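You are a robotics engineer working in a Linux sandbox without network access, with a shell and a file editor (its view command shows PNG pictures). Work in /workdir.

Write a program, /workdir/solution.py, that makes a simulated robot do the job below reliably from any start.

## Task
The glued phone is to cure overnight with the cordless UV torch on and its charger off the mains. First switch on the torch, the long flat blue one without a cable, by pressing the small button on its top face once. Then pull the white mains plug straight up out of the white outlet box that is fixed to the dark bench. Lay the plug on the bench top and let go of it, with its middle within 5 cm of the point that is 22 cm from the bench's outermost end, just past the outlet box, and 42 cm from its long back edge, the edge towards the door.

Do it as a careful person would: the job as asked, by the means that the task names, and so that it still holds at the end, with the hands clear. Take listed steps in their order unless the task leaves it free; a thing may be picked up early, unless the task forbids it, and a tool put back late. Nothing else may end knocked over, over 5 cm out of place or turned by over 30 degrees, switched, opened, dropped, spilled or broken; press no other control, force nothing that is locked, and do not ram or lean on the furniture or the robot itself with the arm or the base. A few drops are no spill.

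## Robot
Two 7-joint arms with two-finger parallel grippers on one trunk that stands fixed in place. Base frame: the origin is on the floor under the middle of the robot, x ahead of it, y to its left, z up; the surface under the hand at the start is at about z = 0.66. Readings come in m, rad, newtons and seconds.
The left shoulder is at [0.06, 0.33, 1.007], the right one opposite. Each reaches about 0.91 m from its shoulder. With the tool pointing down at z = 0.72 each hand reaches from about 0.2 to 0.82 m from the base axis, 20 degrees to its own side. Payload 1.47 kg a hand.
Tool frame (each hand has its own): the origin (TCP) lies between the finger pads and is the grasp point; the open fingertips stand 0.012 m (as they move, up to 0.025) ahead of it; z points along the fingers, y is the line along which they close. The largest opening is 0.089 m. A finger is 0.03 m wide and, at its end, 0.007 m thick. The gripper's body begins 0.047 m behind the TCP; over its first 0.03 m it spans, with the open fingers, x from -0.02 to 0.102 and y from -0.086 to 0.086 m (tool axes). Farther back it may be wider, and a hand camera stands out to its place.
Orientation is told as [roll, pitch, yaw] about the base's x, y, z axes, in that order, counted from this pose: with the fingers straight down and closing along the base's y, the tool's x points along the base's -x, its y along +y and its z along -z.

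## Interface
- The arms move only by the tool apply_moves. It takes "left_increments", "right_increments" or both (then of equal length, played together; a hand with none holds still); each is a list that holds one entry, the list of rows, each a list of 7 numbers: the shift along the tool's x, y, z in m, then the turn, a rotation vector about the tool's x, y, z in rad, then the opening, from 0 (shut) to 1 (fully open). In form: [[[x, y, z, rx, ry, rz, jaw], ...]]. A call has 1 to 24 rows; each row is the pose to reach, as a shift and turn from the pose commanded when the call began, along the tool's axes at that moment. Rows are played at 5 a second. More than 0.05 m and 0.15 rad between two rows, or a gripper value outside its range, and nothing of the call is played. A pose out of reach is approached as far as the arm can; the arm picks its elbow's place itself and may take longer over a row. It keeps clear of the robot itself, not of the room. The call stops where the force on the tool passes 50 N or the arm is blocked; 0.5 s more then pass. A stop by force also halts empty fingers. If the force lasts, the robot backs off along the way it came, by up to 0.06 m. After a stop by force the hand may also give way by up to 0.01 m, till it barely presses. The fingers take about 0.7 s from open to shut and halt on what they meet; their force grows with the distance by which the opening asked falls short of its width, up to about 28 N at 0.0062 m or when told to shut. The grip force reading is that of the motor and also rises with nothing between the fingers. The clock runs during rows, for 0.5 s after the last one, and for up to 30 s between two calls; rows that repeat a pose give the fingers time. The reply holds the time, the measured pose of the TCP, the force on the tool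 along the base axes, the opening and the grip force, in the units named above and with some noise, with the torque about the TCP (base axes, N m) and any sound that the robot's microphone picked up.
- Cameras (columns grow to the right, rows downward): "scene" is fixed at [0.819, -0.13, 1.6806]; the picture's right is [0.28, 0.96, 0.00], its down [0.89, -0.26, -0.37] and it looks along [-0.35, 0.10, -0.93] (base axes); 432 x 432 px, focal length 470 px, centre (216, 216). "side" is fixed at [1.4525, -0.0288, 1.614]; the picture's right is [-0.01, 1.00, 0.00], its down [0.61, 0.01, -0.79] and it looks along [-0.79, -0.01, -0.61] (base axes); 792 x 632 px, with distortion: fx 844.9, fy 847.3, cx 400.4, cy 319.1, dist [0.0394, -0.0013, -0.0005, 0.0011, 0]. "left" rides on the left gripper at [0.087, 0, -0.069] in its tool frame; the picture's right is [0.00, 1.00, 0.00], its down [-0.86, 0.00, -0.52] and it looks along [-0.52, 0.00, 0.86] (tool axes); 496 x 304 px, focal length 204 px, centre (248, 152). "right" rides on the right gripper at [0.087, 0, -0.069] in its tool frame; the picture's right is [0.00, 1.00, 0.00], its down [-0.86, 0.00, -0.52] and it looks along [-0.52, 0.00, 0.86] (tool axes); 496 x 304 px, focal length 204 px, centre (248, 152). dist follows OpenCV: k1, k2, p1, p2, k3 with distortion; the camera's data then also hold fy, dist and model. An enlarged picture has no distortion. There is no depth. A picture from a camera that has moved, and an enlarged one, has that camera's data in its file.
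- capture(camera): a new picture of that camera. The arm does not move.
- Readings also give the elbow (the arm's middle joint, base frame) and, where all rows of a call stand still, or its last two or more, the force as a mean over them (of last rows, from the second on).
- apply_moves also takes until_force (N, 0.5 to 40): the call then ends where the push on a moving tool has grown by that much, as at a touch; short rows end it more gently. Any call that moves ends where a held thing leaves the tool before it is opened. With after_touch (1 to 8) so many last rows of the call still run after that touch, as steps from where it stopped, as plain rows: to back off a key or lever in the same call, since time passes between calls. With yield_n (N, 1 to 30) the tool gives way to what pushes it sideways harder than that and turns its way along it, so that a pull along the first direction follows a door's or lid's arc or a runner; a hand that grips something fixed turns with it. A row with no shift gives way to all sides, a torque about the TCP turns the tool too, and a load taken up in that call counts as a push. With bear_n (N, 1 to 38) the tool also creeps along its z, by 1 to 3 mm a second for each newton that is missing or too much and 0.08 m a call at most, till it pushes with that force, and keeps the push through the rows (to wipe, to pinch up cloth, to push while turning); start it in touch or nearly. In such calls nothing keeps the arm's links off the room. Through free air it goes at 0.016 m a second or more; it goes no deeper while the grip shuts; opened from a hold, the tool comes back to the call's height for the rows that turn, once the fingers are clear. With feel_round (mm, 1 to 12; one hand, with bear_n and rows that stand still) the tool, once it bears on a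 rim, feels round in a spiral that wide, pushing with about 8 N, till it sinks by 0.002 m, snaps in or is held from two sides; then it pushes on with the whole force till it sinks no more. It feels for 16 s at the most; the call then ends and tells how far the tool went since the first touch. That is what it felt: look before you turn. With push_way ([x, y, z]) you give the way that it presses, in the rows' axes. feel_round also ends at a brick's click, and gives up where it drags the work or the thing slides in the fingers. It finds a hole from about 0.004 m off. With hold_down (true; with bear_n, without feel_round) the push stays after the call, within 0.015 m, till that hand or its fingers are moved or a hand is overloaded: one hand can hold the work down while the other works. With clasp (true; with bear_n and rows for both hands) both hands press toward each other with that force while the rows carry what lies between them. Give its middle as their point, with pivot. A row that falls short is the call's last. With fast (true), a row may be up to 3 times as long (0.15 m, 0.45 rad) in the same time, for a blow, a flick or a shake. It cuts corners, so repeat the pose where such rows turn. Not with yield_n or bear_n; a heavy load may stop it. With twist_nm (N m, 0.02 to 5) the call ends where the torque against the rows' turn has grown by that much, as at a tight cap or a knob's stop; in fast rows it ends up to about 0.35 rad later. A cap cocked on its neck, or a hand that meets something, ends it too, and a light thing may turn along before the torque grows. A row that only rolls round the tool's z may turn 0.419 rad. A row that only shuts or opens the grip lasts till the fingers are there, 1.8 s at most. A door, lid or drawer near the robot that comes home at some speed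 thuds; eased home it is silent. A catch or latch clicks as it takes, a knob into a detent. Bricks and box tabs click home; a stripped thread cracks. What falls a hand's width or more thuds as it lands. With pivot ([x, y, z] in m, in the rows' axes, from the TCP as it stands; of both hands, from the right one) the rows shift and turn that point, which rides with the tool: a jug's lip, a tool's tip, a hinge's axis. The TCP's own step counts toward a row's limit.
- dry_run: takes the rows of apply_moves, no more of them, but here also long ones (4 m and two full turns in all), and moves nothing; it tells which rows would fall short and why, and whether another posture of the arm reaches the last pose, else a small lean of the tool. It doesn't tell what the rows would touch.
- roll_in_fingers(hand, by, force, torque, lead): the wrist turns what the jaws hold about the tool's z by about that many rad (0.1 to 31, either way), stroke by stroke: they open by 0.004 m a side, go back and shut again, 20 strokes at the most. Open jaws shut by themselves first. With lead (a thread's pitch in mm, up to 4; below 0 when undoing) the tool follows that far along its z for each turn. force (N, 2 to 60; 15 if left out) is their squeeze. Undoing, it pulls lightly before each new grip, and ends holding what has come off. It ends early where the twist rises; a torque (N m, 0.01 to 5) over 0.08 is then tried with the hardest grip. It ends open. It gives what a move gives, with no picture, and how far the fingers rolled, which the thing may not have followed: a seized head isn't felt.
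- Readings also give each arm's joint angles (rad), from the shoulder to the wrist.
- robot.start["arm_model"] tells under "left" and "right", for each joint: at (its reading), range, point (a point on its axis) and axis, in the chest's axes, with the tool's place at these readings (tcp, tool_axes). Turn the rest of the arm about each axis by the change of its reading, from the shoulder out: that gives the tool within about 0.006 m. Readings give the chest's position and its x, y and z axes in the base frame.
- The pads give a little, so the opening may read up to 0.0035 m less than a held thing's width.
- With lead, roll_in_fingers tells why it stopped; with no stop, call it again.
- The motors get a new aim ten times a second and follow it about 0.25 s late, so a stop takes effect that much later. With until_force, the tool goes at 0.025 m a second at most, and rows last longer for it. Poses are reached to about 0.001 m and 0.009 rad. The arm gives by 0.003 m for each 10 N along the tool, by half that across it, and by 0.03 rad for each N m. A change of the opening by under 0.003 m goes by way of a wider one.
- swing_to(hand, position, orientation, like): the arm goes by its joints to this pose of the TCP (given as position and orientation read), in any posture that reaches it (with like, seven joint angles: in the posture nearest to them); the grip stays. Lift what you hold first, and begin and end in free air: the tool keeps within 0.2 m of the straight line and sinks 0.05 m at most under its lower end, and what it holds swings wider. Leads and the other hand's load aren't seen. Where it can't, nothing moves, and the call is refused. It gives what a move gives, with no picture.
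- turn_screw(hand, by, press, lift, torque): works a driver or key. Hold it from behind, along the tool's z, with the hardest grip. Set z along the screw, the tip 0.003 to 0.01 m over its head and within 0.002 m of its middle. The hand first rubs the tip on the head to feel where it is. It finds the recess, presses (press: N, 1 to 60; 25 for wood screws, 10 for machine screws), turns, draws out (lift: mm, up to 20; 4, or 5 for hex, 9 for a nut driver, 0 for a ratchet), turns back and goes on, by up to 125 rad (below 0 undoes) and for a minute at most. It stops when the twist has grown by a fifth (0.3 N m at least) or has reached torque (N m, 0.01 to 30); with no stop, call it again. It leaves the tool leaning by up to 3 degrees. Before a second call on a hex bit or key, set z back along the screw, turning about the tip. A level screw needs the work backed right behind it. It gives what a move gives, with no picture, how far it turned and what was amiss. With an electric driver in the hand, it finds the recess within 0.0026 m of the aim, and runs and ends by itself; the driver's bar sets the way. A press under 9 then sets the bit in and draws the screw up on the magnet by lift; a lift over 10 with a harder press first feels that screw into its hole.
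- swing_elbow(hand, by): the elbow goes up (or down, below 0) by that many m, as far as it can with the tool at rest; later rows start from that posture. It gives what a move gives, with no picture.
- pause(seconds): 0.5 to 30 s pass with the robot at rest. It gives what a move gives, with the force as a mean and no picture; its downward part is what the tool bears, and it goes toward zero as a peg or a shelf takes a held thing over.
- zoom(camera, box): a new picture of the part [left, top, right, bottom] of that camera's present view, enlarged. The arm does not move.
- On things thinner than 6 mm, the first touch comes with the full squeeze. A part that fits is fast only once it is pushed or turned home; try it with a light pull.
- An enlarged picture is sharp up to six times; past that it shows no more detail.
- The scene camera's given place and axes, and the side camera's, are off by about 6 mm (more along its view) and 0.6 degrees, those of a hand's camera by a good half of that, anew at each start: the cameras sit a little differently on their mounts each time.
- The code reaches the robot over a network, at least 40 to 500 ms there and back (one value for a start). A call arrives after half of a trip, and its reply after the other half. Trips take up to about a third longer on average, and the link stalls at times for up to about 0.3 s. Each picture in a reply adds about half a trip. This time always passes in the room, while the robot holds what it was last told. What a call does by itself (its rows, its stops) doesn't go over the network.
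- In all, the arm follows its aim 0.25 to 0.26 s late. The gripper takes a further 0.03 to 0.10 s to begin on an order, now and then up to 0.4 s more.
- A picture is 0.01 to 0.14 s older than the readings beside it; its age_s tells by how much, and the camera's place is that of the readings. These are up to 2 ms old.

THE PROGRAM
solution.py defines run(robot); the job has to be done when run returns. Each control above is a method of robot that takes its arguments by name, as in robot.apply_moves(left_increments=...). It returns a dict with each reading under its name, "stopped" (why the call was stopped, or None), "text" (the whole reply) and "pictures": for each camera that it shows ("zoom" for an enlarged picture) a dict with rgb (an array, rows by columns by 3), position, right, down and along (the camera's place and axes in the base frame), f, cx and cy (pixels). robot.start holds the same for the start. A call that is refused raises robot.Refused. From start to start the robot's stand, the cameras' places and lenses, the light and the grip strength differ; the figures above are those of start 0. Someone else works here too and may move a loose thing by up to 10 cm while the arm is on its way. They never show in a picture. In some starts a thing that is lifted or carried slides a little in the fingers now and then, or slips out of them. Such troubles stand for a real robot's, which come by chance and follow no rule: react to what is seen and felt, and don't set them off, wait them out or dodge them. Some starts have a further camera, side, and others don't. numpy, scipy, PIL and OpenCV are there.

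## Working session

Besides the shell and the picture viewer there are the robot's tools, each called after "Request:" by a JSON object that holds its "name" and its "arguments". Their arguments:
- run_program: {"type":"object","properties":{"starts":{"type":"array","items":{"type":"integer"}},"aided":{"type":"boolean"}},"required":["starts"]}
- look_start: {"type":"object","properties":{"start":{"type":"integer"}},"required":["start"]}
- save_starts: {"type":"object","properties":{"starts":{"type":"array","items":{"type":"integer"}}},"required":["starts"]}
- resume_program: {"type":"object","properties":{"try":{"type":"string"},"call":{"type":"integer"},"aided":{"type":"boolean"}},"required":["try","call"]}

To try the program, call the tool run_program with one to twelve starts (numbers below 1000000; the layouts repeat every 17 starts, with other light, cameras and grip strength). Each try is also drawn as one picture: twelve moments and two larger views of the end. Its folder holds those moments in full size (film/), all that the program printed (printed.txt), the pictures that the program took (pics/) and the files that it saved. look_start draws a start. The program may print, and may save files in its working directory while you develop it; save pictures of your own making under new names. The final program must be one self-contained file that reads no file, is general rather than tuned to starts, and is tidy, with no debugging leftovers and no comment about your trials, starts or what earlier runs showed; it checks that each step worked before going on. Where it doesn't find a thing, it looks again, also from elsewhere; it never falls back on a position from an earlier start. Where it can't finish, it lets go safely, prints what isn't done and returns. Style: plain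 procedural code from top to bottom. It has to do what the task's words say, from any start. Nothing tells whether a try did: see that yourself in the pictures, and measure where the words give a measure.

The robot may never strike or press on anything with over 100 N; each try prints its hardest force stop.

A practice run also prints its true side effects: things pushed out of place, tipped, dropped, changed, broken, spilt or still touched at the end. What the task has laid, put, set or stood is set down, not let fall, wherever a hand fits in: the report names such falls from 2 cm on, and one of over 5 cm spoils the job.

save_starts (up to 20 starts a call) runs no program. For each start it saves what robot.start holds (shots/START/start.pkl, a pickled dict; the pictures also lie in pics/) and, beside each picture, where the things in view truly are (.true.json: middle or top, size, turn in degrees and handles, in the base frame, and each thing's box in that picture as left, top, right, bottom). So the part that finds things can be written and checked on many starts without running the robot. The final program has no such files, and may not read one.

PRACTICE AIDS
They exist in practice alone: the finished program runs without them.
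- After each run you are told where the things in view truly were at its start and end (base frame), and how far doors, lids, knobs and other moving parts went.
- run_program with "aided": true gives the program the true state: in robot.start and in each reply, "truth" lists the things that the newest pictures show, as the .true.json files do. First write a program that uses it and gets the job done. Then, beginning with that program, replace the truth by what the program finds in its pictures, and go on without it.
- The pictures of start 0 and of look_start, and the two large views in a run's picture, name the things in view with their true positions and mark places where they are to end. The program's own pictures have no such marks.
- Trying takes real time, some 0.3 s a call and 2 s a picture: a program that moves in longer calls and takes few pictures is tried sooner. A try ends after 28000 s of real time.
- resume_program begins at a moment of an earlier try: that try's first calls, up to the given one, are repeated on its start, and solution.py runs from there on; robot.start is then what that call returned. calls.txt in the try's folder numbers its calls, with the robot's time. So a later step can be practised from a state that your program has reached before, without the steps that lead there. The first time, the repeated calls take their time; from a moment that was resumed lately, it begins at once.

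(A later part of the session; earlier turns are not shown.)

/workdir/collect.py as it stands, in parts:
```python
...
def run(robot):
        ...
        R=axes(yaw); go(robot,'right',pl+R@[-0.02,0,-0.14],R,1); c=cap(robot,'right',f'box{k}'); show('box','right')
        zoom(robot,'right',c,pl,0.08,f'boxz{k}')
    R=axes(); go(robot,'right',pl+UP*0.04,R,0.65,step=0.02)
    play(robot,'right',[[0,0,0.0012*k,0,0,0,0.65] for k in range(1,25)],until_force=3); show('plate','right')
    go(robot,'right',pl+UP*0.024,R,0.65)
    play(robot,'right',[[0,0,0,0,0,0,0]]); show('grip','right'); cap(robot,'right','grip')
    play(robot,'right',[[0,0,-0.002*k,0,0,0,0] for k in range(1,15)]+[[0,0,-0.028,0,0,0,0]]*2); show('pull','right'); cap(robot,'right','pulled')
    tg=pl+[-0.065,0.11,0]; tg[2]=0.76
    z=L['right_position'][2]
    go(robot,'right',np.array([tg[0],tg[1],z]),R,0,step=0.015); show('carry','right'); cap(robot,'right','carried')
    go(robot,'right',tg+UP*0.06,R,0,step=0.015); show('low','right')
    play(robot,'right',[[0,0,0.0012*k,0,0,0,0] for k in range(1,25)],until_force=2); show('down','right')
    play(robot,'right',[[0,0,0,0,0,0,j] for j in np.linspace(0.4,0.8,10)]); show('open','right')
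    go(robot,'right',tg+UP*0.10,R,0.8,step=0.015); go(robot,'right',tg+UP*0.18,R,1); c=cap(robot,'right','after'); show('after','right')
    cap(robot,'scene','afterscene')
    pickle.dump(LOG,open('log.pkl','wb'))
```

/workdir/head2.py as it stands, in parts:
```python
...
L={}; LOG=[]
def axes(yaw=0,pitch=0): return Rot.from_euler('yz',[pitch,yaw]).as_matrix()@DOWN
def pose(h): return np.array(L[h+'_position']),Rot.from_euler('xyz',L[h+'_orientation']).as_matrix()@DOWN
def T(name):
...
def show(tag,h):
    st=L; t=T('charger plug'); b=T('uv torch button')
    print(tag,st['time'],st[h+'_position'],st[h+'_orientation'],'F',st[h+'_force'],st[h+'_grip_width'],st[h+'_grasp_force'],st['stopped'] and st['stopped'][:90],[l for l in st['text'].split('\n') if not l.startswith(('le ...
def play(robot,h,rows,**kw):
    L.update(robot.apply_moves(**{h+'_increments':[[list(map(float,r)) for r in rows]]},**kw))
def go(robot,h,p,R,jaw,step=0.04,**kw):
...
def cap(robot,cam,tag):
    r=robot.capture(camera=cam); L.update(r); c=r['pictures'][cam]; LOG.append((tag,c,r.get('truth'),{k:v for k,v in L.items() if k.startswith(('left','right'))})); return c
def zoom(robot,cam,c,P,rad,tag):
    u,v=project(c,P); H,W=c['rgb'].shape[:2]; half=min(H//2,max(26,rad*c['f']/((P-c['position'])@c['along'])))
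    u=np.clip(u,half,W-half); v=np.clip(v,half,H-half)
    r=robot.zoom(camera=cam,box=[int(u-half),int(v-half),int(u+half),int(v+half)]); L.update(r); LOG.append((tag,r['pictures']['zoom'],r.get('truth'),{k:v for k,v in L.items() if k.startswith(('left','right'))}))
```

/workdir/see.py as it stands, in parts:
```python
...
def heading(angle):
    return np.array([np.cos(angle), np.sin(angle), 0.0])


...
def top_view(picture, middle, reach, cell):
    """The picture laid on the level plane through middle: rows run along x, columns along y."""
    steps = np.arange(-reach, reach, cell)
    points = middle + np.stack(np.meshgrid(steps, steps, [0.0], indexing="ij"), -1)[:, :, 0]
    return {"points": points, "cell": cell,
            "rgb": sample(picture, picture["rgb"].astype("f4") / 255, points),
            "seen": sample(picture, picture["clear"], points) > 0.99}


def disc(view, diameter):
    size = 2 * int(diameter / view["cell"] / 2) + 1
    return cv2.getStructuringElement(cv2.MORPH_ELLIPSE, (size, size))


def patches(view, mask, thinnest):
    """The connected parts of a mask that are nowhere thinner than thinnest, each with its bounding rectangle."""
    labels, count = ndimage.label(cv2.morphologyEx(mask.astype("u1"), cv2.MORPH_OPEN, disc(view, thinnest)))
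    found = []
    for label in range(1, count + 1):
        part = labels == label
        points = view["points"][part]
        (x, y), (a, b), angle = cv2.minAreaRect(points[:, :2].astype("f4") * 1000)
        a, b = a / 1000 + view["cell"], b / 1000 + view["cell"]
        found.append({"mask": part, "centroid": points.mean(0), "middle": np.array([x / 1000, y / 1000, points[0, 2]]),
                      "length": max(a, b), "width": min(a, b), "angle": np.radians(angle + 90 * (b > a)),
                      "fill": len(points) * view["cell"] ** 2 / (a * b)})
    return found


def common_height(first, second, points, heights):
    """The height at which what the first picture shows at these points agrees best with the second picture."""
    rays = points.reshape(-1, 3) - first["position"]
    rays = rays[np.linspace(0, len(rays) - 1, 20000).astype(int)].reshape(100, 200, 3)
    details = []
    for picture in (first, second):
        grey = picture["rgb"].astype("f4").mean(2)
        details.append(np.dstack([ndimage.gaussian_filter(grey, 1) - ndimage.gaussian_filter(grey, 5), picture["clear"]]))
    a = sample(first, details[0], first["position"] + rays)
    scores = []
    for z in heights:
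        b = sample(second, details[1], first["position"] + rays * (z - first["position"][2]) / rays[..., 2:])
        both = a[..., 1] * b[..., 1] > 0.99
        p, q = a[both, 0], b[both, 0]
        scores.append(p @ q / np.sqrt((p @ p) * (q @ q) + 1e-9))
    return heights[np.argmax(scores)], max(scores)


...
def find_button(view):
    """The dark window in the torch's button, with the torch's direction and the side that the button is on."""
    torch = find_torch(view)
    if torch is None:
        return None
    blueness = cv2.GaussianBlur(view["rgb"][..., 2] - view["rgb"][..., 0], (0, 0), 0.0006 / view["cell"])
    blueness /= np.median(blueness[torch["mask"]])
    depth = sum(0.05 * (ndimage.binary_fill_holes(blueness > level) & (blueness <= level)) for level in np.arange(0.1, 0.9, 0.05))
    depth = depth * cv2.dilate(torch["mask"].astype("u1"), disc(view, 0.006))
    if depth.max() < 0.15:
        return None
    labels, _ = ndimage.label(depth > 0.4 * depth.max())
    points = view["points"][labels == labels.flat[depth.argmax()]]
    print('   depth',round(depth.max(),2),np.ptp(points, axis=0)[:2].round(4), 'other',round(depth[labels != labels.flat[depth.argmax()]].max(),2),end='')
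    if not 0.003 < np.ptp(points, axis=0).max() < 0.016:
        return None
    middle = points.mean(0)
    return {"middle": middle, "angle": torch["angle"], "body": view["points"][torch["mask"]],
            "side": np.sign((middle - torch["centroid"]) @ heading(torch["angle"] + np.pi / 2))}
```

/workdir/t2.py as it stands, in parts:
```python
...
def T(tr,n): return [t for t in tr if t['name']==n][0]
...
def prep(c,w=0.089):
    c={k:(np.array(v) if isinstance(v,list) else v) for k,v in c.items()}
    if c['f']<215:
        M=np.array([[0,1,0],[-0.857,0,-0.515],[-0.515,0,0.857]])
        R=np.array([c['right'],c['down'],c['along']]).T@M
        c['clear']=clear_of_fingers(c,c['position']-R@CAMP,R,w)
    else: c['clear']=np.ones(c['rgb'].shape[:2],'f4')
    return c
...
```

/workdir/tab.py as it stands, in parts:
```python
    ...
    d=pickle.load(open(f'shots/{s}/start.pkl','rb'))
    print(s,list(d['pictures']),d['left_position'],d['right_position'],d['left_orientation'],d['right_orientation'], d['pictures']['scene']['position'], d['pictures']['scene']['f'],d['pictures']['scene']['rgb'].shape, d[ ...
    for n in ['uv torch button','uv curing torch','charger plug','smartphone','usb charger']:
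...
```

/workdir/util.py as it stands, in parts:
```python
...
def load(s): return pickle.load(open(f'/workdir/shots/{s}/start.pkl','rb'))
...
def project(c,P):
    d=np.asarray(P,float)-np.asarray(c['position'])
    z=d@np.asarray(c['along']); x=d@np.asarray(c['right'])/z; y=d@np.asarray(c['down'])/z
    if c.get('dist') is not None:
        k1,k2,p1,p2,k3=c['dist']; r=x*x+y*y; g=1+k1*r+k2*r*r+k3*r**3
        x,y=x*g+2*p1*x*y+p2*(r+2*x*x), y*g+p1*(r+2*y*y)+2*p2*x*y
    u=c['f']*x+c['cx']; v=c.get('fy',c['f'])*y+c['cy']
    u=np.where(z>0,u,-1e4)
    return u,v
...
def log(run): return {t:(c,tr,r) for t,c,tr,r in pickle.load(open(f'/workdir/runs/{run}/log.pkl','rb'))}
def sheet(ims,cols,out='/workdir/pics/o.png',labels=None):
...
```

```bash
cd /workdir && sed -i "/print('   depth'/d; s/if depth.max() < 0.15:/if depth.max() < 0.3:/" see.py && cat >> see.py <<'E'


def darkness(view):
    """Marks what is as dark as the bench."""
    value = cv2.GaussianBlur(view["rgb"].max(2), (0, 0), 1)
    return view["seen"] & (value < 1.6 * np.percentile(value[view["seen"]], 10))


def find_box(view):
    """The white square that stands on the dark bench."""
    pale = cv2.GaussianBlur(view["rgb"].min(2), (0, 0), 1)
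    dark, found = darkness(view), []
    for share in (0.5, 0.6, 0.7):
        white = ndimage.binary_fill_holes(view["seen"] & (pale > share * np.percentile(pale[view["seen"]], 99.5)))
        for part in patches(view, white, 0.03):
            ring = ndimage.distance_transform_edt(~part["mask"]) * view["cell"]
            ring = (ring > 0.015) & (ring < 0.03)
            if 0.07 < part["width"] and part["length"] < 0.14 and part["fill"] > 0.85 and dark[ring].mean() > 0.5:
                found.append(part)
    return max(found, key=lambda part: part["width"] / part["length"], default=None)


def find_plug_in_box(view):
    """The cream plug on the box's white face; its angle is the way in which its cord leaves."""
    box = find_box(view)
    if box is None:
        return None
    rgb = cv2.GaussianBlur(view["rgb"], (0, 0), 0.001 / view["cell"])
    cream = 1 - 2 * rgb[..., 2] / (rgb[..., 0] + rgb[..., 1] + 1e-6)
    face = cv2.erode(box["mask"].astype("u1"), disc(view, 0.024)) > 0
    cream = face & (cream > np.mean(np.percentile(cream[face], [30, 90])))
    found = [part for part in patches(view, cream, 0.02) if 0.028 < part["width"] and part["length"] < 0.065]
    if len(found) != 1:
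        return None
    offset = view["points"] - found[0]["middle"]
    angles = box["angle"] + np.arange(4) * np.pi / 2
    stubs = [cream[(abs(offset @ heading(angle) - 0.03) < 0.008) & (abs(offset @ heading(angle + np.pi / 2)) < 0.012)].mean()
             for angle in angles]
    print('  stubs',np.round(stubs,2),round(found[0]['length'],3),round(found[0]['width'],3),end='')
    return {**found[0], "angle": angles[np.argmax(stubs)]}


def bench_rim(view, box):
    """Points on the outermost rim of the dark surface around the box."""
    labels, _ = ndimage.label(cv2.morphologyEx(darkness(view).astype("u1"), cv2.MORPH_OPEN, disc(view, 0.01)))
    around = labels[np.linalg.norm((view["points"] - box)[..., :2], axis=2) < 0.1]
    bench = labels == np.bincount(around[around > 0], minlength=2).argmax()
    hull = np.zeros(bench.shape, "u1")
    cv2.fillConvexPoly(hull, cv2.convexHull(cv2.findNonZero(bench.astype("u1"))), 1)
    rim = bench & ~ndimage.binary_erosion(bench) & ~ndimage.binary_erosion(hull, iterations=3)
    return rim & ndimage.binary_erosion(view["seen"], iterations=3)


def straight_edge(points, inside, outward):
    """The longest straight run of the points that faces roughly outward: its normal and its distance from the origin."""
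    best = np.zeros(len(points), bool)
    for angle in outward + np.arange(-0.6, 0.6, 0.005):
        distances = (points - inside) @ heading(angle)
        counts, borders = np.histogram(distances, np.arange(0.02, 1.0, 0.006))
        if counts.max() > best.sum():
            best = abs(distances - borders[counts.argmax()] - 0.003) <= 0.003
    if best.sum() < 50:
        return None
    run = points[best, :2] - points[best, :2].mean(0)
    normal = np.linalg.eigh(run.T @ run)[1][:, 0]
    normal *= np.sign(normal @ heading(outward)[:2])
    return normal, points[best, :2].mean(0) @ normal, best.sum()
E
cat > t4.py <<'E'
from t2 import *
ims=[]
for s in range(12):
    l=log(f'008_start{s}'); t0=time.time()
    pl=np.array(T(l['corner'][1],'charger plug')['centre'])
    a,b,c=prep(l['surveyR0'][0]),prep(l['surveyR1'][0]),prep(l['corner'][0])
    v=top_view(b,np.array([0.65,-0.2,0.79]),0.4,0.002); box=find_box(v)
    zb,sb=common_height(b,a,v['points'][box['mask']],np.arange(0.76,0.86,0.001))
    print(s,'box',np.round((box['middle']-pl)[:2]*1000),f"{box['length']:.3f} {box['width']:.3f} {box['fill']:.2f} {box['angle']:.2f} z {zb:.3f} {sb:.2f}",end=' ')
    mid=np.array([*box['middle'][:2],0.775])
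    v=top_view(b,mid+[0.1,0,0],0.4,0.002); rim=bench_rim(v,mid)
    z,sc=common_height(b,a,v['points'][ndimage.binary_dilation(rim,iterations=5)],np.arange(0.7,0.82,0.001))
    print(f'bench {z:.3f} {sc:.2f}',end=' ')
    for p in (b,c):
        v=top_view(p,np.array([mid[0]+0.1,mid[1],z]),0.4,0.002); rim=bench_rim(v,mid)
        e=straight_edge(v['points'][rim],mid,-np.pi/2); k=straight_edge(v['points'][rim],mid,0)
        tg=np.linalg.solve([e[0],k[0]],[e[1]-0.22,k[1]-0.42])
        print('tg',np.round((tg-pl[:2])*1000),e[2],k[2],round(e[0]@k[0],3),end=' ')
        im=(v['rgb']*255).astype('u1'); im[darkness(v)]//=np.array([1,1,4],'u1'); im[rim]=(255,0,0)
        if s in (0,1,9): ims.append(im)
    for tag in ('boxz0','boxz1'):
        v=top_view(prep(l[tag][0]),np.array([*mid[:2],0.82]),0.1,0.001); p=find_plug_in_box(v)
        print('plug',p and np.round((p['middle']-pl)[:2]*1000),p and round(p['angle'],2),end='')
    print()
sheet(ims,3)
E
python t4.py
```

```text
0 box [ 0. -2.] 0.112 0.110 0.89 3.14 z 0.803 0.91 bench 0.771 0.89 tg [-90. 114.] 163 147 0.001 tg [-89. 114.] 165 149 0.008   stubs [0.   0.22 0.   0.  ] 0.044 0.04plug [0. 2.] 3.14  stubs [0.   0.22 0.   0.  ] 0.043 0.04plug [0. 2.] 3.14
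1 box [-3. -4.] 0.106 0.106 0.93 0.00 z 0.795 0.87 bench 0.793 0.85 Traceback (most recent call last):
  File "/workdir/t4.py", line 17, in <module>
    tg=np.linalg.solve([e[0],k[0]],[e[1]-0.22,k[1]-0.42])
                        ~^^^
TypeError: 'NoneType' object is not subscriptable
```

View /workdir/pics/o.png

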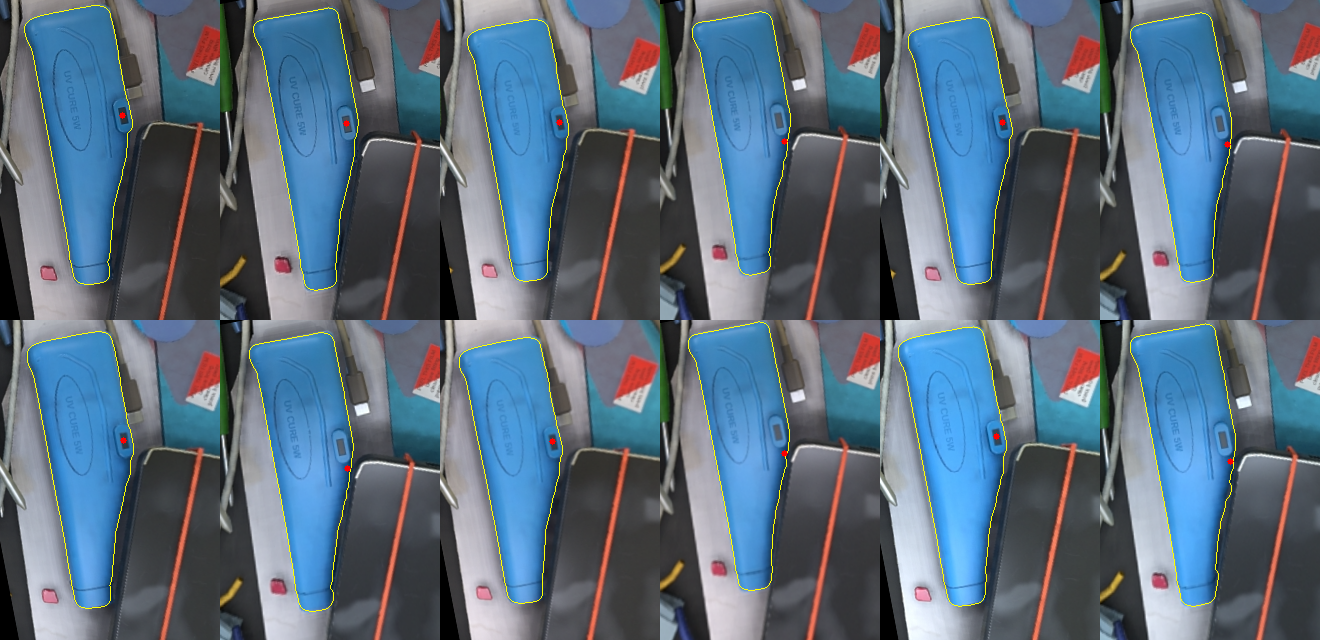

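```bash
cd /workdir && cat > t5.py <<'E'
from t2 import *
ims=[]
for s in (0,1,9):
    l=log(f'008_start{s}')
    pl=np.array(T(l['corner'][1],'charger plug')['centre']); mid=np.array([*pl[:2],0.76])
    for tag in ('surveyR1','corner'):
        v=top_view(prep(l[tag][0]),mid+[0.1,0,0],0.4,0.002); rim=bench_rim(v,mid)
        im=(v['rgb']*255).astype('u1'); im[darkness(v),2]=160; im[rim]=(255,0,0); im[~v['seen']]//=2
        ims.append(im)
sheet(ims[::2]+ims[1::2],3)
E
python t5.py
```

```text
(no output)
```

View /workdir/pics/o.png

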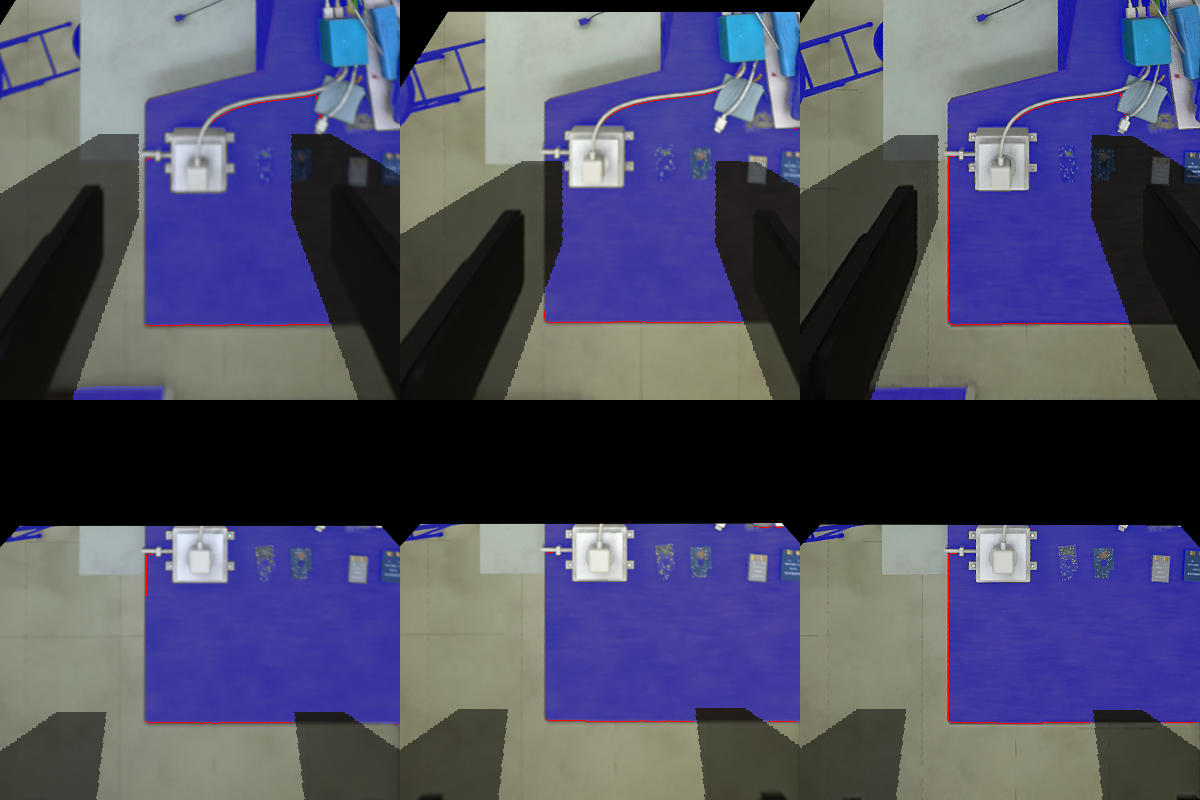

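```bash
cd /workdir && cat head2.py > solution.py && cat >> solution.py <<'E'
def run(robot):
    L.update(robot.start); h='left'
    cmd,R0=pose(h)
    def e(): return np.round((pose(h)[0]-cmd)*1000,1)
    for tgt,step in (([0.45,0.22,1.06],0.04),([0.45,0.12,1.06],0.04),([0.47,0.13,0.9],0.04),([0.46,0.12,0.85],0.01),([0.46,0.12,0.83],0.005)):
        d=R0.T@(np.array(tgt)-cmd); n=int(np.ceil(np.linalg.norm(d)/step))
        play(robot,h,[[*(d*k/n),0,0,0,0] for k in range(1,n+1)]); cmd=np.array(tgt); out=[e()]
        for k in range(3):
            L.update(robot.pause(seconds=0.5)); out.append(e())
        play(robot,h,[[0,0,0,0,0,0,0]]*2); out.append(e())
        print(*out)
    out=[]
    for k in range(6):
        play(robot,h,[[0,0,0.001,0,0,0,0]]*4); cmd=cmd+R0[:,2]*0.001; print(e(),L['left_force'],[l for l in L['text'].split('\n') if 'mean' in l])
E
```

```text
(no output)
```

Request:
{"name": "run_program", "arguments": {"starts": [4], "aided": true}}

```text
start 4: the program ran to its end; ended at 37 s after 31 calls; force stops 0; side effects: none; picture: runs/010_start4/film.png
truly, at the start (base frame, m): uv torch button middle [0.47, 0.123, 0.786], slid to -0.0 (shut 0.0, open 0.002); charger plug middle [0.705, -0.25, 0.802], turned -90.0 degrees; steel spudger middle [0.448, 0.041, 0.804], turned 121.0 degrees; gold usb plug middle [0.426, 0.033, 0.78], turned -85.0 degrees; cream usb plug middle [0.428, 0.011, 0.78], turned -85.0 degrees; glue tube middle [0.342, 0.038, 0.775], turned -93.0 degrees; white usb plug middle [0.43, -0.008, 0.78], turned -85.0 degrees; blue bit holder middle [0.396, 0.061, 0.763], turned -71.0 degrees; round opening pick middle [0.395, 0.15, 0.77], turned -90.0 degrees; black usb-c plug middle [0.361, 0.062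, 0.763], turned -86.0 degrees; green screwdriver middle [0.447, 0.056, 0.765], turned -83.0 degrees; uv curing torch middle [0.485, 0.11, 0.776], turned -79.0 degrees; usb charger middle [0.481, 0.018, 0.781], turned -85.0 degrees; red backing film middle [0.415, 0.16, 0.77], turned -90.0 degrees; brown usb-c plug middle [0.445, 0.132, 0.769], turned -76.0 degrees; dirty usb cable middle [0.404, 0.183, 0.771]
truly, at the end (base frame, m): uv torch button middle [0.47, 0.123, 0.786], slid to -0.0 (shut 0.0, open 0.002); charger plug middle [0.705, -0.25, 0.802], turned -90.0 degrees; uv curing torch middle [0.485, 0.11, 0.776], turned -79.0 degrees; brown usb-c plug middle [0.445, 0.132, 0.769], turned -76.0 degrees; steel spudger middle [0.448, 0.041, 0.804], turned 121.0 degrees; red backing film middle [0.415, 0.16, 0.77], turned -90.0 degrees; round opening pick middle [0.395, 0.15, 0.77], turned -90.0 degrees; green screwdriver middle [0.447, 0.056, 0.765], turned -83.0 degrees; dirty usb cable middle [0.404, 0.183, 0.771]; rubber band middle [0.554, 0.139, 0.791], turned -101.0 degrees; gold usb plug middle [0.426, 0.033, 0.78], turned -85.0 degrees; smartphone middle [0.556, 0.155, 0.791], turned -99.0 degrees; blue bit holder middle [0.396, 0.061, 0.763], turned -71.0 degrees; usb charger middle [0.481, 0.018, 0.781], turned -85.0 degrees; pull tab middle [0.553, 0.091, 0.767], turned -90.0 degrees; cream usb plug middle [0.428, 0.011, 0.78], turned -85.0 degrees
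truly, parts that move: uv torch button slides from 0 (shut) to 2 (open) mm: -0 at the start, -0 to -0 on the way, -0 at the end
[-0.8 -2.3 -0.7] [-0.8 -2.5 -0.7] [-0.8 -2.5 -0.7] [-0.8 -2.5 -0.7] [-0.8 -2.5 -0.7]
[-0.5  1.4 -1.1] [-0.4  1.3 -1.2] [-0.5  1.3 -1.2] [-0.5  1.4 -1.2] [-0.4  1.4 -1.2]
[-1.9  0.7 -0.6] [-1.8  0.9 -0.7] [-1.8  0.9 -0.8] [-1.7  0.9 -0.8] [-1.7  0.9 -0.8]
[-0.2 -0.2  0.2] [0.  0.1 0.4] [0.  0.1 0.4] [0.  0.1 0.4] [0.  0.1 0.4]
[-0.8 -0.8 -0.4] [-0.7 -0.9 -0.1] [-0.7 -0.9 -0.1] [-0.7 -0.9 -0.1] [-0.7 -0.9 -0.1]
[ 0.1 -0.3 -0.1] [-0.4, 0.4, -0.8] ['left_mean force: [-0.06, -0.05, -0.06]', 'right_mean force: [-0.01, 0.2, 0.11]']
[ 0.3 -0.5 -0.4] [0.6, 0.1, 0.2] ['left_mean force: [0.02, 0.09, 0.15]', 'right_mean force: [-0.15, 0.14, 0.07]']
[ 0.3 -0.5 -0.4] [0.3, 0.4, 0.0] ['left_mean force: [0.26, 0.17, 0.13]', 'right_mean force: [-0.3, -0.21, -0.23]']
[ 0.2 -0.7 -0.2] [0.0, 0.4, 0.2] ['left_mean force: [0.08, 0.13, 0.02]', 'right_mean force: [0.09, 0.01, -0.14]']
[ 0.1 -0.5 -0.4] [-0.6, 0.5, -0.4] ['left_mean force: [0.03, 0.2, -0.01]', 'right_mean force: [-0.09, 0.18, -0.12]']
[-0.3  0.4 -0.6] [0.2, 0.2, -0.4] ['left_mean force: [0.2, -0.04, 0.06]', 'right_mean force: [-0.12, 0.1, 0.02]']
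```

```bash
cd /workdir && cat > solution.py <<'E'
"""Switches on the UV torch, then pulls the charger's mains plug and stands it on the bench."""
import cv2
import numpy as np
from scipy import ndimage
from scipy.spatial.transform import Rotation

UP = np.array([0.0, 0.0, 1.0])
DOWN = np.diag([-1.0, 1.0, -1.0])  # the tool's axes with the fingers straight down
OPEN, AROUND_PLUG, SHUT = 1.0, 0.7, 0.0
FROM_END, FROM_BACK = 0.22, 0.42  # where the task wants the plug
PLUG_WIDTH, PLUG_BODY, PLUG_PINS = 0.036, 0.024, 0.019
LOOK_HEIGHT = 1.06  # a little above the shoulders

NOW = {}  # the newest readings
AIM = {}  # for each hand: the position, axes and opening last commanded


class NotDone(Exception):
    """A step cannot be finished."""


# ---------------------------------------------------------------- moving

def heading(angle):
    return np.array([np.cos(angle), np.sin(angle), 0.0])


def about_up(angle):
    return Rotation.from_rotvec(angle * UP).as_matrix()


def tool_axes(yaw=0.0, pitch=0.0):
    return Rotation.from_euler("yz", [pitch, yaw]).as_matrix() @ DOWN


def yaw_of(axes):
    return np.arctan2(-axes[0, 1], axes[1, 1])


def measured(hand):
    return np.array(NOW[hand + "_position"]), Rotation.from_euler("xyz", NOW[hand + "_orientation"]).as_matrix() @ DOWN


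def play(robot, hand, poses, **options):
    """Plays up to 24 poses (position, axes, opening) and tells whether the hand came through."""
    origin, frame, _ = AIM[hand]
    rows = [[*(frame.T @ (position - origin)).tolist(), *Rotation.from_matrix(frame.T @ axes).as_rotvec().tolist(), float(opening)]
            for position, axes, opening in poses]
    NOW.update(robot.apply_moves(**{hand + "_increments": [rows]}, **options))
    through = not NOW["stopped"] and "out of reach" not in NOW["text"]
    AIM[hand] = poses[-1] if through else (*measured(hand), poses[-1][2])
    return through


def wrist_turn(robot, hand, turn):
    """Of the ways round to the same yaw, the one that keeps the wrist within its range."""
    model = robot.start["arm_model"][hand]
    sense = -np.sign(np.dot(model["axis"][6], np.array(model["tool_axes"])[:, 2]))
    return min(turn + 2 * np.pi * np.arange(-2, 3), key=lambda way: abs(NOW[hand + "_joint angles"][6] + sense * way))


def move(robot, hand, position, axes=None, opening=None, step=0.03, **options):
    """Goes in a straight line, step metres a row, and tells whether the hand came through."""
    origin, frame, before = AIM[hand]
    axes = frame if axes is None else axes
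    turn = yaw_of(axes) - yaw_of(frame)
    turn = wrist_turn(robot, hand, turn) if np.cos(turn) < 0.95 else np.arcsin(np.sin(turn))
    lean = Rotation.from_matrix(about_up(-turn) @ axes @ frame.T).as_rotvec()
    count = int(np.ceil(max(np.linalg.norm(position - origin) / step, (abs(turn) + np.linalg.norm(lean)) / min(0.12, 6 * step), 1)))
    poses = [(origin + share * (position - origin), about_up(share * turn) @ Rotation.from_rotvec(share * lean).as_matrix() @ frame,
              before if opening is None else opening) for share in np.arange(1, count + 1) / count]
    return all(play(robot, hand, poses[first:first + 24], **options) for first in range(0, count, 24))


def shift(robot, hand, by, step=0.01, **options):
    return move(robot, hand, AIM[hand][0] + by, step=step, **options)


def steady_force(robot, hand, by=0.0):
    """The mean force on the tool at rest, after a small shift if one is given."""
    position, axes, opening = AIM[hand]
    play(robot, hand, [(position + by, axes, opening)] * 5)
    return np.array(NOW.get(hand + "_mean force", NOW[hand + "_force"]))


def set_fingers(robot, hand, opening, rows):
    position, axes, _ = AIM[hand]
    openings = np.linspace(NOW[hand + "_grip_width"] / 0.089, opening, rows + 1)[1:].clip(0, 1)
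    play(robot, hand, [(position, axes, value) for value in [*openings, opening, opening]])


def lower_to_touch(robot, hand, depth):
    """Lowers the hand slowly, by depth at most, and tells whether it has come to rest on something."""
    floor = AIM[hand][0][2] - depth
    while AIM[hand][0][2] > floor + 0.001:
        height = AIM[hand][0][2]
        shift(robot, hand, (floor - height) * UP, step=0.0012, until_force=2.5)
        if height - AIM[hand][0][2] < 0.002:
            return bool(NOW["stopped"])
    return False


# ---------------------------------------------------------------- seeing

def project(picture, points):
    offset = np.asarray(points) - picture["position"]
    depth = np.maximum(offset @ picture["along"], 1e-3)
    return (picture["cx"] + picture["f"] * (offset @ picture["right"]) / depth,
            picture["cy"] + picture["f"] * (offset @ picture["down"]) / depth)


def sample(picture, image, points):
    """What an image of the picture's size holds at a grid of points in the room."""
    u, v = project(picture, points)
    return cv2.remap(image, np.clip(u - 0.5, -9, 9999).astype("f4"), np.clip(v - 0.5, -9, 9999).astype("f4"), cv2.INTER_LINEAR)


def take_picture(robot, hand, middle=None, reach=0.08):
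    """A picture from a hand's camera, enlarged about middle if that is given; "clear" marks what the fingers don't hide."""
    picture = robot.capture(camera=hand)["pictures"][hand]
    if middle is not None:
        rows, columns = picture["rgb"].shape[:2]
        half = np.clip(reach * picture["f"] / np.linalg.norm(middle - picture["position"]), 26, rows / 2)
        u, v = np.clip(project(picture, middle), half, [columns - half, rows - half])
        picture = robot.zoom(camera=hand, box=[int(u - half), int(v - half), int(u + half), int(v + half)])["pictures"]["zoom"]
    position, axes = measured(hand)
    inner = NOW[hand + "_grip_width"] / 2 - 0.003
    tip = 0.028 - 0.014 * (NOW[hand + "_grip_width"] / 0.089) ** 2
    clear = np.ones(picture["rgb"].shape[:2], "f4")
    for side in (-1, 1):
        corners = [(x, side * y, z) for x in (-0.018, 0.018)
                   for y, z in ((inner, tip), (inner + 0.013, tip), (inner, -0.047), (inner + 0.05, -0.047))]
        cv2.fillConvexPoly(clear, cv2.convexHull(np.transpose(project(picture, position + corners @ axes.T)).astype("i4")), 0)
    return {**picture, "clear": clear}


def top_view(picture, middle, reach, cell):
    """The picture laid on the level plane through middle: rows run along x, columns along y."""
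    steps = np.arange(-reach, reach, cell)
    points = middle + np.stack(np.meshgrid(steps, steps, [0.0], indexing="ij"), -1)[:, :, 0]
    return {"points": points, "cell": cell, "rgb": sample(picture, picture["rgb"].astype("f4") / 255, points),
            "seen": sample(picture, picture["clear"], points) > 0.99}


def common_height(first, second, points, heights):
    """The height at which what the first picture shows at these points agrees best with the second picture."""
    rays = points[np.linspace(0, len(points) - 1, 20000).astype(int)].reshape(100, 200, 3) - first["position"]
    details = []
    for picture in (first, second):
        grey = picture["rgb"].astype("f4").mean(2)
        details.append(np.dstack([ndimage.gaussian_filter(grey, 1) - ndimage.gaussian_filter(grey, 5), picture["clear"]]))
    a = sample(first, details[0], first["position"] + rays)
    scores = []
    for height in heights:
        b = sample(second, details[1], first["position"] + rays * (height - first["position"][2]) / rays[..., 2:])
        both = a[..., 1] * b[..., 1] > 0.99
        p, q = a[both, 0], b[both, 0]
        scores.append(p @ q / np.sqrt((p @ p) * (q @ q) + 1e-9) * (both.mean() > 0.2))
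    return heights[np.argmax(scores)]


def disc(view, diameter):
    size = 2 * int(diameter / view["cell"] / 2) + 1
    return cv2.getStructuringElement(cv2.MORPH_ELLIPSE, (size, size))


def patches(view, mask, thinnest):
    """The connected parts of a mask that are nowhere thinner than thinnest, each with its bounding rectangle."""
    labels, count = ndimage.label(cv2.morphologyEx(mask.astype("u1"), cv2.MORPH_OPEN, disc(view, thinnest)))
    found = []
    for label in range(1, count + 1):
        points = view["points"][labels == label]
        (x, y), (a, b), angle = cv2.minAreaRect(points[:, :2].astype("f4") * 1000)
        a, b = a / 1000 + view["cell"], b / 1000 + view["cell"]
        found.append({"mask": labels == label, "points": points, "middle": np.array([x / 1000, y / 1000, points[0, 2]]),
                      "length": max(a, b), "width": min(a, b), "angle": np.radians(angle + 90 * (b > a)),
                      "fill": len(points) * view["cell"] ** 2 / (a * b)})
    return found


def find_torch(view):
    """The long blue patch; its angle points from its wide end to its narrow end."""
    hue, saturation, value = cv2.split(cv2.cvtColor(cv2.GaussianBlur(view["rgb"], (0, 0), 1), cv2.COLOR_RGB2HSV))
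    found = []
    for least in range(194, 216, 3):
        blue = (hue > least) & (hue < least + 30) & (saturation > 0.33) & (value > 0.3) & view["seen"]
        found += [part for part in patches(view, ndimage.binary_fill_holes(blue), 0.01)
                  if 0.1 < part["length"] < 0.17 and 0.03 < part["width"] < 0.06 and part["fill"] > 0.6]
    if not found:
        return None
    torch = max(found, key=lambda part: np.median(hue[part["mask"]]) + 20 * part["fill"])
    spread = torch["points"] - torch["points"].mean(0)
    axis = np.linalg.eigh(spread.T @ spread)[1][:, 2]
    axis *= np.sign(((spread @ axis) ** 3).sum())
    return {**torch, "angle": np.arctan2(axis[1], axis[0])}


def find_button(view):
    """The grey window in the torch's button, with the torch's angle and the side of the torch that it is on."""
    torch = find_torch(view)
    if torch is None:
        return None
    blueness = cv2.GaussianBlur(view["rgb"][..., 2] - view["rgb"][..., 0], (0, 0), 0.0006 / view["cell"])
    blueness /= np.median(blueness[torch["mask"]])
    depth = sum(0.05 * (ndimage.binary_fill_holes(blueness > level) & (blueness <= level)) for level in np.arange(0.1, 0.9, 0.05))
    depth *= cv2.dilate(torch["mask"].astype("u1"), disc(view, 0.006))
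    labels, _ = ndimage.label(depth > 0.4 * depth.max())
    window = view["points"][labels == labels.flat[depth.argmax()]]
    if depth.max() < 0.3 or not 0.003 < np.ptp(window, axis=0).max() < 0.016:
        return None
    side = np.sign((window.mean(0) - torch["points"].mean(0)) @ heading(torch["angle"] + np.pi / 2))
    return {**torch, "middle": window.mean(0), "side": side}


def darkness(view):
    """Marks what is as dark as the bench."""
    value = cv2.GaussianBlur(view["rgb"].max(2), (0, 0), 1)
    return view["seen"] & (value < 1.6 * np.percentile(value[view["seen"]], 10))


def find_box(view):
    """The white square that stands on the dark bench."""
    pale = cv2.GaussianBlur(view["rgb"].min(2), (0, 0), 1)
    dark, found = darkness(view), []
    for share in (0.5, 0.6, 0.7):
        white = ndimage.binary_fill_holes(view["seen"] & (pale > share * np.percentile(pale[view["seen"]], 99.5)))
        for part in patches(view, white, 0.03):
            ring = abs(ndimage.distance_transform_edt(~part["mask"]) * view["cell"] - 0.02) < 0.008
            if 0.07 < part["width"] and part["length"] < 0.14 and part["fill"] > 0.85 and dark[ring & view["seen"]].mean() > 0.5:
                found.append(part)
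    return max(found, key=lambda part: part["width"] / part["length"], default=None)


def find_plug_in_box(view):
    """The cream plug on the box's white face; its angle is the way in which its cord leaves."""
    box = find_box(view)
    if box is None:
        return None
    rgb = cv2.GaussianBlur(view["rgb"], (0, 0), 0.001 / view["cell"])
    tint = 1 - 2 * rgb[..., 2] / (rgb[..., 0] + rgb[..., 1] + 1e-6)
    face = cv2.erode(box["mask"].astype("u1"), disc(view, 0.02)) > 0
    cream = face & (tint > np.mean(np.percentile(tint[face], [30, 90])))
    found = [part for part in patches(view, cream, 0.02) if 0.028 < part["width"] and part["length"] < 0.065]
    if len(found) != 1:
        return None
    offset = view["points"] - found[0]["middle"]
    angles = box["angle"] + np.arange(4) * np.pi / 2
    stubs = [cream[(abs(offset @ heading(angle) - 0.03) < 0.006) & (abs(offset @ heading(angle + np.pi / 2)) < 0.012)].mean()
             for angle in angles]
    print("stubs", np.round(stubs, 2), round(found[0]["length"], 3), round(found[0]["width"], 3))  # DEBUG
    return {**found[0], "angle": angles[np.argmax(stubs)]}


def find_edge(view, box, outward):
    """The outermost straight edge of the dark bench that faces roughly outward: its outward normal and its points."""
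    labels, _ = ndimage.label(cv2.morphologyEx(darkness(view).astype("u1"), cv2.MORPH_OPEN, disc(view, 0.01)))
    around = labels[np.linalg.norm((view["points"] - box)[..., :2], axis=2) < 0.1]
    if not around.any():
        return None
    bench = labels == np.bincount(around[around > 0]).argmax()
    hull = cv2.fillConvexPoly(np.zeros(bench.shape, "u1"), cv2.convexHull(cv2.findNonZero(bench.astype("u1"))), 1)
    rim = view["points"][bench & ~ndimage.binary_erosion(bench) & ~ndimage.binary_erosion(hull, iterations=3)
                         & ndimage.binary_erosion(view["seen"], iterations=3)]
    edge = rim[:0]
    for angle in outward + np.arange(-0.6, 0.6, 0.005):
        distances = (rim - box) @ heading(angle)
        counts, borders = np.histogram(distances, np.arange(0.04, 1.0, 0.006))
        if counts.max() > len(edge):
            edge = rim[abs(distances - borders[counts.argmax()] - 0.003) <= 0.003]
    if len(edge) * view["cell"] < 0.12:
        return None
    spread = (edge - edge.mean(0))[:, :2]
    normal = np.append(np.linalg.eigh(spread.T @ spread)[1][:, 0], 0)
    return {"normal": normal * np.sign(normal @ heading(outward)), "points": edge}


def stereo_pair(robot, hand, position, axes, baseline):
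    """Two pictures from above; the hand ends at position, where it takes the first of them."""
    pictures = []
    for spot in (position + baseline, position):
        move(robot, hand, spot, axes, OPEN)
        pictures.insert(0, take_picture(robot, hand))
    return pictures


def search(robot, hand, find, pitch):
    """Looks for a thing from one place after another on this hand's side; gives it at the height of its top."""
    own_side = np.array([0.0, 1.0 if hand == "left" else -1.0, 0.0])
    for ahead, aside in ((0.45, 0.14), (0.55, 0.24), (0.35, 0.3), (0.55, 0.04)):
        shift(robot, hand, (LOOK_HEIGHT - AIM[hand][0][2]) * UP, step=0.03)
        spot = np.array([ahead, 0.0, LOOK_HEIGHT]) + aside * own_side
        first, second = stereo_pair(robot, hand, spot, tool_axes(0, pitch), 0.1 * own_side)
        view = top_view(first, spot + [0.15, 0, -0.3], 0.4, 0.004)
        level = common_height(first, second, view["points"][view["seen"]], np.arange(0.55, 0.95, 0.003))
        middle = np.array([ahead + 0.15, spot[1], level])
        thing = find(top_view(first, middle, 0.4, 0.002))
        if thing is not None:
            middle[2] = common_height(first, second, thing["points"], level + np.arange(-0.03, 0.08, 0.001))
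            thing = find(top_view(first, middle, 0.4, 0.002))
        print("search", hand, round(level, 3), thing and thing["middle"].round(3))  # DEBUG
        if thing is not None:
            return thing
    return None


def pinpoint(robot, hand, guess, yaw, standoff, find):
    """Looks at a thing from two sides, a quarter turn apart: the camera's error turns with the hand and so drops out."""
    places, turns = [], []
    for angle in (yaw + np.pi / 2, yaw):
        axes = tool_axes(angle)
        move(robot, hand, guess + axes @ standoff, axes, OPEN)
        thing = find(top_view(take_picture(robot, hand, guess, 0.09), guess, 0.11, 0.0005))
        if thing is None:
            return None
        places.append(complex(*thing["middle"][:2]))
        turns.append(np.exp(1j * yaw_of(measured(hand)[1])))
    if abs(turns[0] - turns[1]) < 1 or abs(places[0] - places[1]) > 0.025:
        return None
    error = turns[1] * (places[0] - places[1]) / (turns[0] - turns[1])
    print("pinpoint", np.round(places[1] - error, 4), np.round(error, 4))  # DEBUG
    return {**thing, "middle": thing["middle"] - [error.real, error.imag, 0]}


# ---------------------------------------------------------------- the torch

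def still_in_place(robot, torch):
    """Whether the torch is still where it was seen, as far as the fingers leave it in view."""
    picture = take_picture(robot, "left")
    points = torch["points"][None, ::5]
    red, _, blue = sample(picture, picture["rgb"].astype("f4"), points)[sample(picture, picture["clear"], points) > 0.99].T
    print("still", len(red), np.mean(blue > 1.4 * red))  # DEBUG
    return len(red) > 0 and np.mean(blue > 1.4 * red) > 0.7


def press_button(robot, button):
    """Presses with a corner of the shut fingertips, so that they stay clear of the phone; gives the number of clicks."""
    axes = tool_axes(button["angle"], 0.09)
    corner = axes @ [-0.012, 0.007 * button["side"], 0.025]
    touching = button["middle"] + about_up(button["angle"]) @ [0.003, 0.0035 * button["side"], 0] - corner
    move(robot, "left", touching + 0.05 * UP, axes, SHUT, step=0.015)
    if not move(robot, "left", touching + 0.02 * UP, step=0.004) or not still_in_place(robot, button):
        return 0
    unloaded = steady_force(robot, "left")[2]
    clicks, push = 0, 0.0
    while push < (3.2 if clicks else 6) and AIM["left"][0][2] > touching[2] - 0.02 and not NOW["stopped"]:
        push = steady_force(robot, "left", -(0.0015 if push < 0.6 else 0.0005) * UP)[2] - unloaded
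        clicks += NOW["text"].count("click")
        if push > 0.5 or clicks: print("push", round(push, 1), clicks, NOW["left_position"])  # DEBUG
    shift(robot, "left", 0.02 * UP, step=0.003)
    return clicks + NOW["text"].count("click")


def switch_on_torch(robot):
    """Gives the place of the button once the torch is on."""
    clicks = 0
    for _ in range(4):
        torch = search(robot, "left", find_torch, 0.0)
        if torch is None:
            break
        button = pinpoint(robot, "left", torch["middle"], torch["angle"], [-0.01, 0, -0.11], find_button)
        if button is not None:
            clicks += press_button(robot, button)
        if clicks % 2:
            return button["middle"]
    raise NotDone("the torch is not switched on, and the plug is still in the outlet")


# ---------------------------------------------------------------- the plug

def find_target(robot, box, inside):
    """The point on the bench top that the task names, measured from the bench's end and back edges."""
    sides = box["angle"] + np.arange(4) * np.pi / 2
    back = max(sides, key=np.cos)  # the long edge on the far side, where the door is
    end = max((back - np.pi / 2, back + np.pi / 2), key=lambda angle: heading(angle) @ (box["middle"] - inside))
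    for behind, above, pitch in ((0.07, 0.27, -0.3), (0.12, 0.24, -0.45), (0.17, 0.3, -0.35)):
        pictures = stereo_pair(robot, "right", box["middle"] - behind * heading(back) + above * UP, tool_axes(back, pitch), -0.1 * heading(end))
        middle = box["middle"] + 0.15 * heading(back) - 0.03 * UP
        edge = find_edge(top_view(pictures[0], middle, 0.4, 0.002), box["middle"], end)
        if edge is None:
            continue
        band = np.concatenate([edge["points"] + offset * edge["normal"] for offset in np.arange(-0.01, 0.011, 0.002)])
        middle[2] = common_height(*pictures, band, middle[2] + np.arange(-0.05, 0.03, 0.001))
        targets = []
        for picture in pictures:
            edges = [find_edge(top_view(picture, middle, 0.4, 0.002), box["middle"], outward) for outward in (end, back)]
            if all(edges) and abs(edges[0]["normal"] @ edges[1]["normal"]) < 0.06:
                offsets = [edge["points"].mean(0) @ edge["normal"] - inward for edge, inward in zip(edges, (FROM_END, FROM_BACK))]
                targets.append(np.linalg.solve([edges[0]["normal"], edges[1]["normal"], UP], [*offsets, middle[2]]))
        print("targets", np.round(targets, 3).tolist())  # DEBUG
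        if len(targets) == 2 and np.linalg.norm(targets[0] - targets[1]) < 0.015:
            return np.mean(targets, axis=0)
    raise NotDone("the bench's edges were not found; the plug is still in the outlet")


def holds_plug():
    return abs(NOW["right_grip_width"] - PLUG_WIDTH) < 0.007


def pull_plug(robot, box):
    """Grips the plug by its sides, with the camera away from the cord, and pulls it straight up; gives the cord's angle."""
    top = box["middle"] + PLUG_BODY * UP
    plug = find_plug_in_box(top_view(take_picture(robot, "right", top), top, 0.11, 0.001))
    plug = plug and pinpoint(robot, "right", plug["middle"], plug["angle"], [0, 0, -0.065], find_plug_in_box)
    if plug is None:
        return None
    move(robot, "right", plug["middle"] + 0.04 * UP, tool_axes(plug["angle"]), AROUND_PLUG, step=0.008)
    if not lower_to_touch(robot, "right", 0.065) or AIM["right"][0][2] > top[2] + 0.012:
        return None
    print("plate", NOW["right_position"])  # DEBUG
    shift(robot, "right", 0.0045 * UP, step=0.002)
    set_fingers(robot, "right", SHUT, 8)
    across = AIM["right"][1][:, 1]
    for _ in range(3):
        push = steady_force(robot, "right") @ across
        print("side", round(push, 1), NOW["right_grip_width"], NOW["right_grasp_force"], NOW["right_position"])  # DEBUG
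        if abs(push) < 2:
            break
        shift(robot, "right", 0.00015 * push * across)
    shift(robot, "right", (PLUG_PINS + 0.009) * UP, step=0.002)
    print("pulled", NOW["stopped"], "pop" in NOW["text"], NOW["right_grip_width"], steady_force(robot, "right"))  # DEBUG
    return plug["angle"] if holds_plug() else None


def set_down(robot, target, cord):
    """Carries the plug low, turns it so that the slack cord trails behind it, and lets go once it stands on the bench."""
    position, axes, _ = AIM["right"]
    turn = 0.75 * np.sign(np.cross(target - position, heading(cord))[2])
    move(robot, "right", np.append(target[:2], position[2]), about_up(turn) @ axes, step=0.012)
    print("carried", NOW["stopped"], NOW["right_grip_width"], NOW["right_position"], NOW["right_orientation"])  # DEBUG
    move(robot, "right", target + 0.065 * UP, step=0.008)
    touched = lower_to_touch(robot, "right", 0.05)
    print("down", touched, NOW["right_grip_width"], NOW["right_position"])  # DEBUG
    set_fingers(robot, "right", AROUND_PLUG, 10)
    shift(robot, "right", 0.06 * UP)
    set_fingers(robot, "right", OPEN, 1)
    shift(robot, "right", 0.03 * UP)
    take_picture(robot, "right", target + 0.04 * UP)


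def run(robot):
    NOW.update(robot.start)
    for hand in ("left", "right"):
        AIM[hand] = (*measured(hand), OPEN)
    button = switch_on_torch(robot)
    shift(robot, "left", 0.1 * UP, step=0.03)
    move(robot, "left", np.array([0.35, 0.3, LOOK_HEIGHT]), tool_axes(), OPEN)
    box = search(robot, "right", find_box, -0.3)
    target = find_target(robot, box, button)
    cord = pull_plug(robot, box)
    set_down(robot, target, cord)
E
python -c "
from util import *
s=load(0); print(type(s['pictures']['left']['position']), s['arm_model']['left']['tool_axes'])"
```

```text
<class 'numpy.ndarray'> [[-1.0, 0.0001, 0.0], [0.0001, 1.0, 0.0001], [0.0, 0.0001, -1.0]]
```

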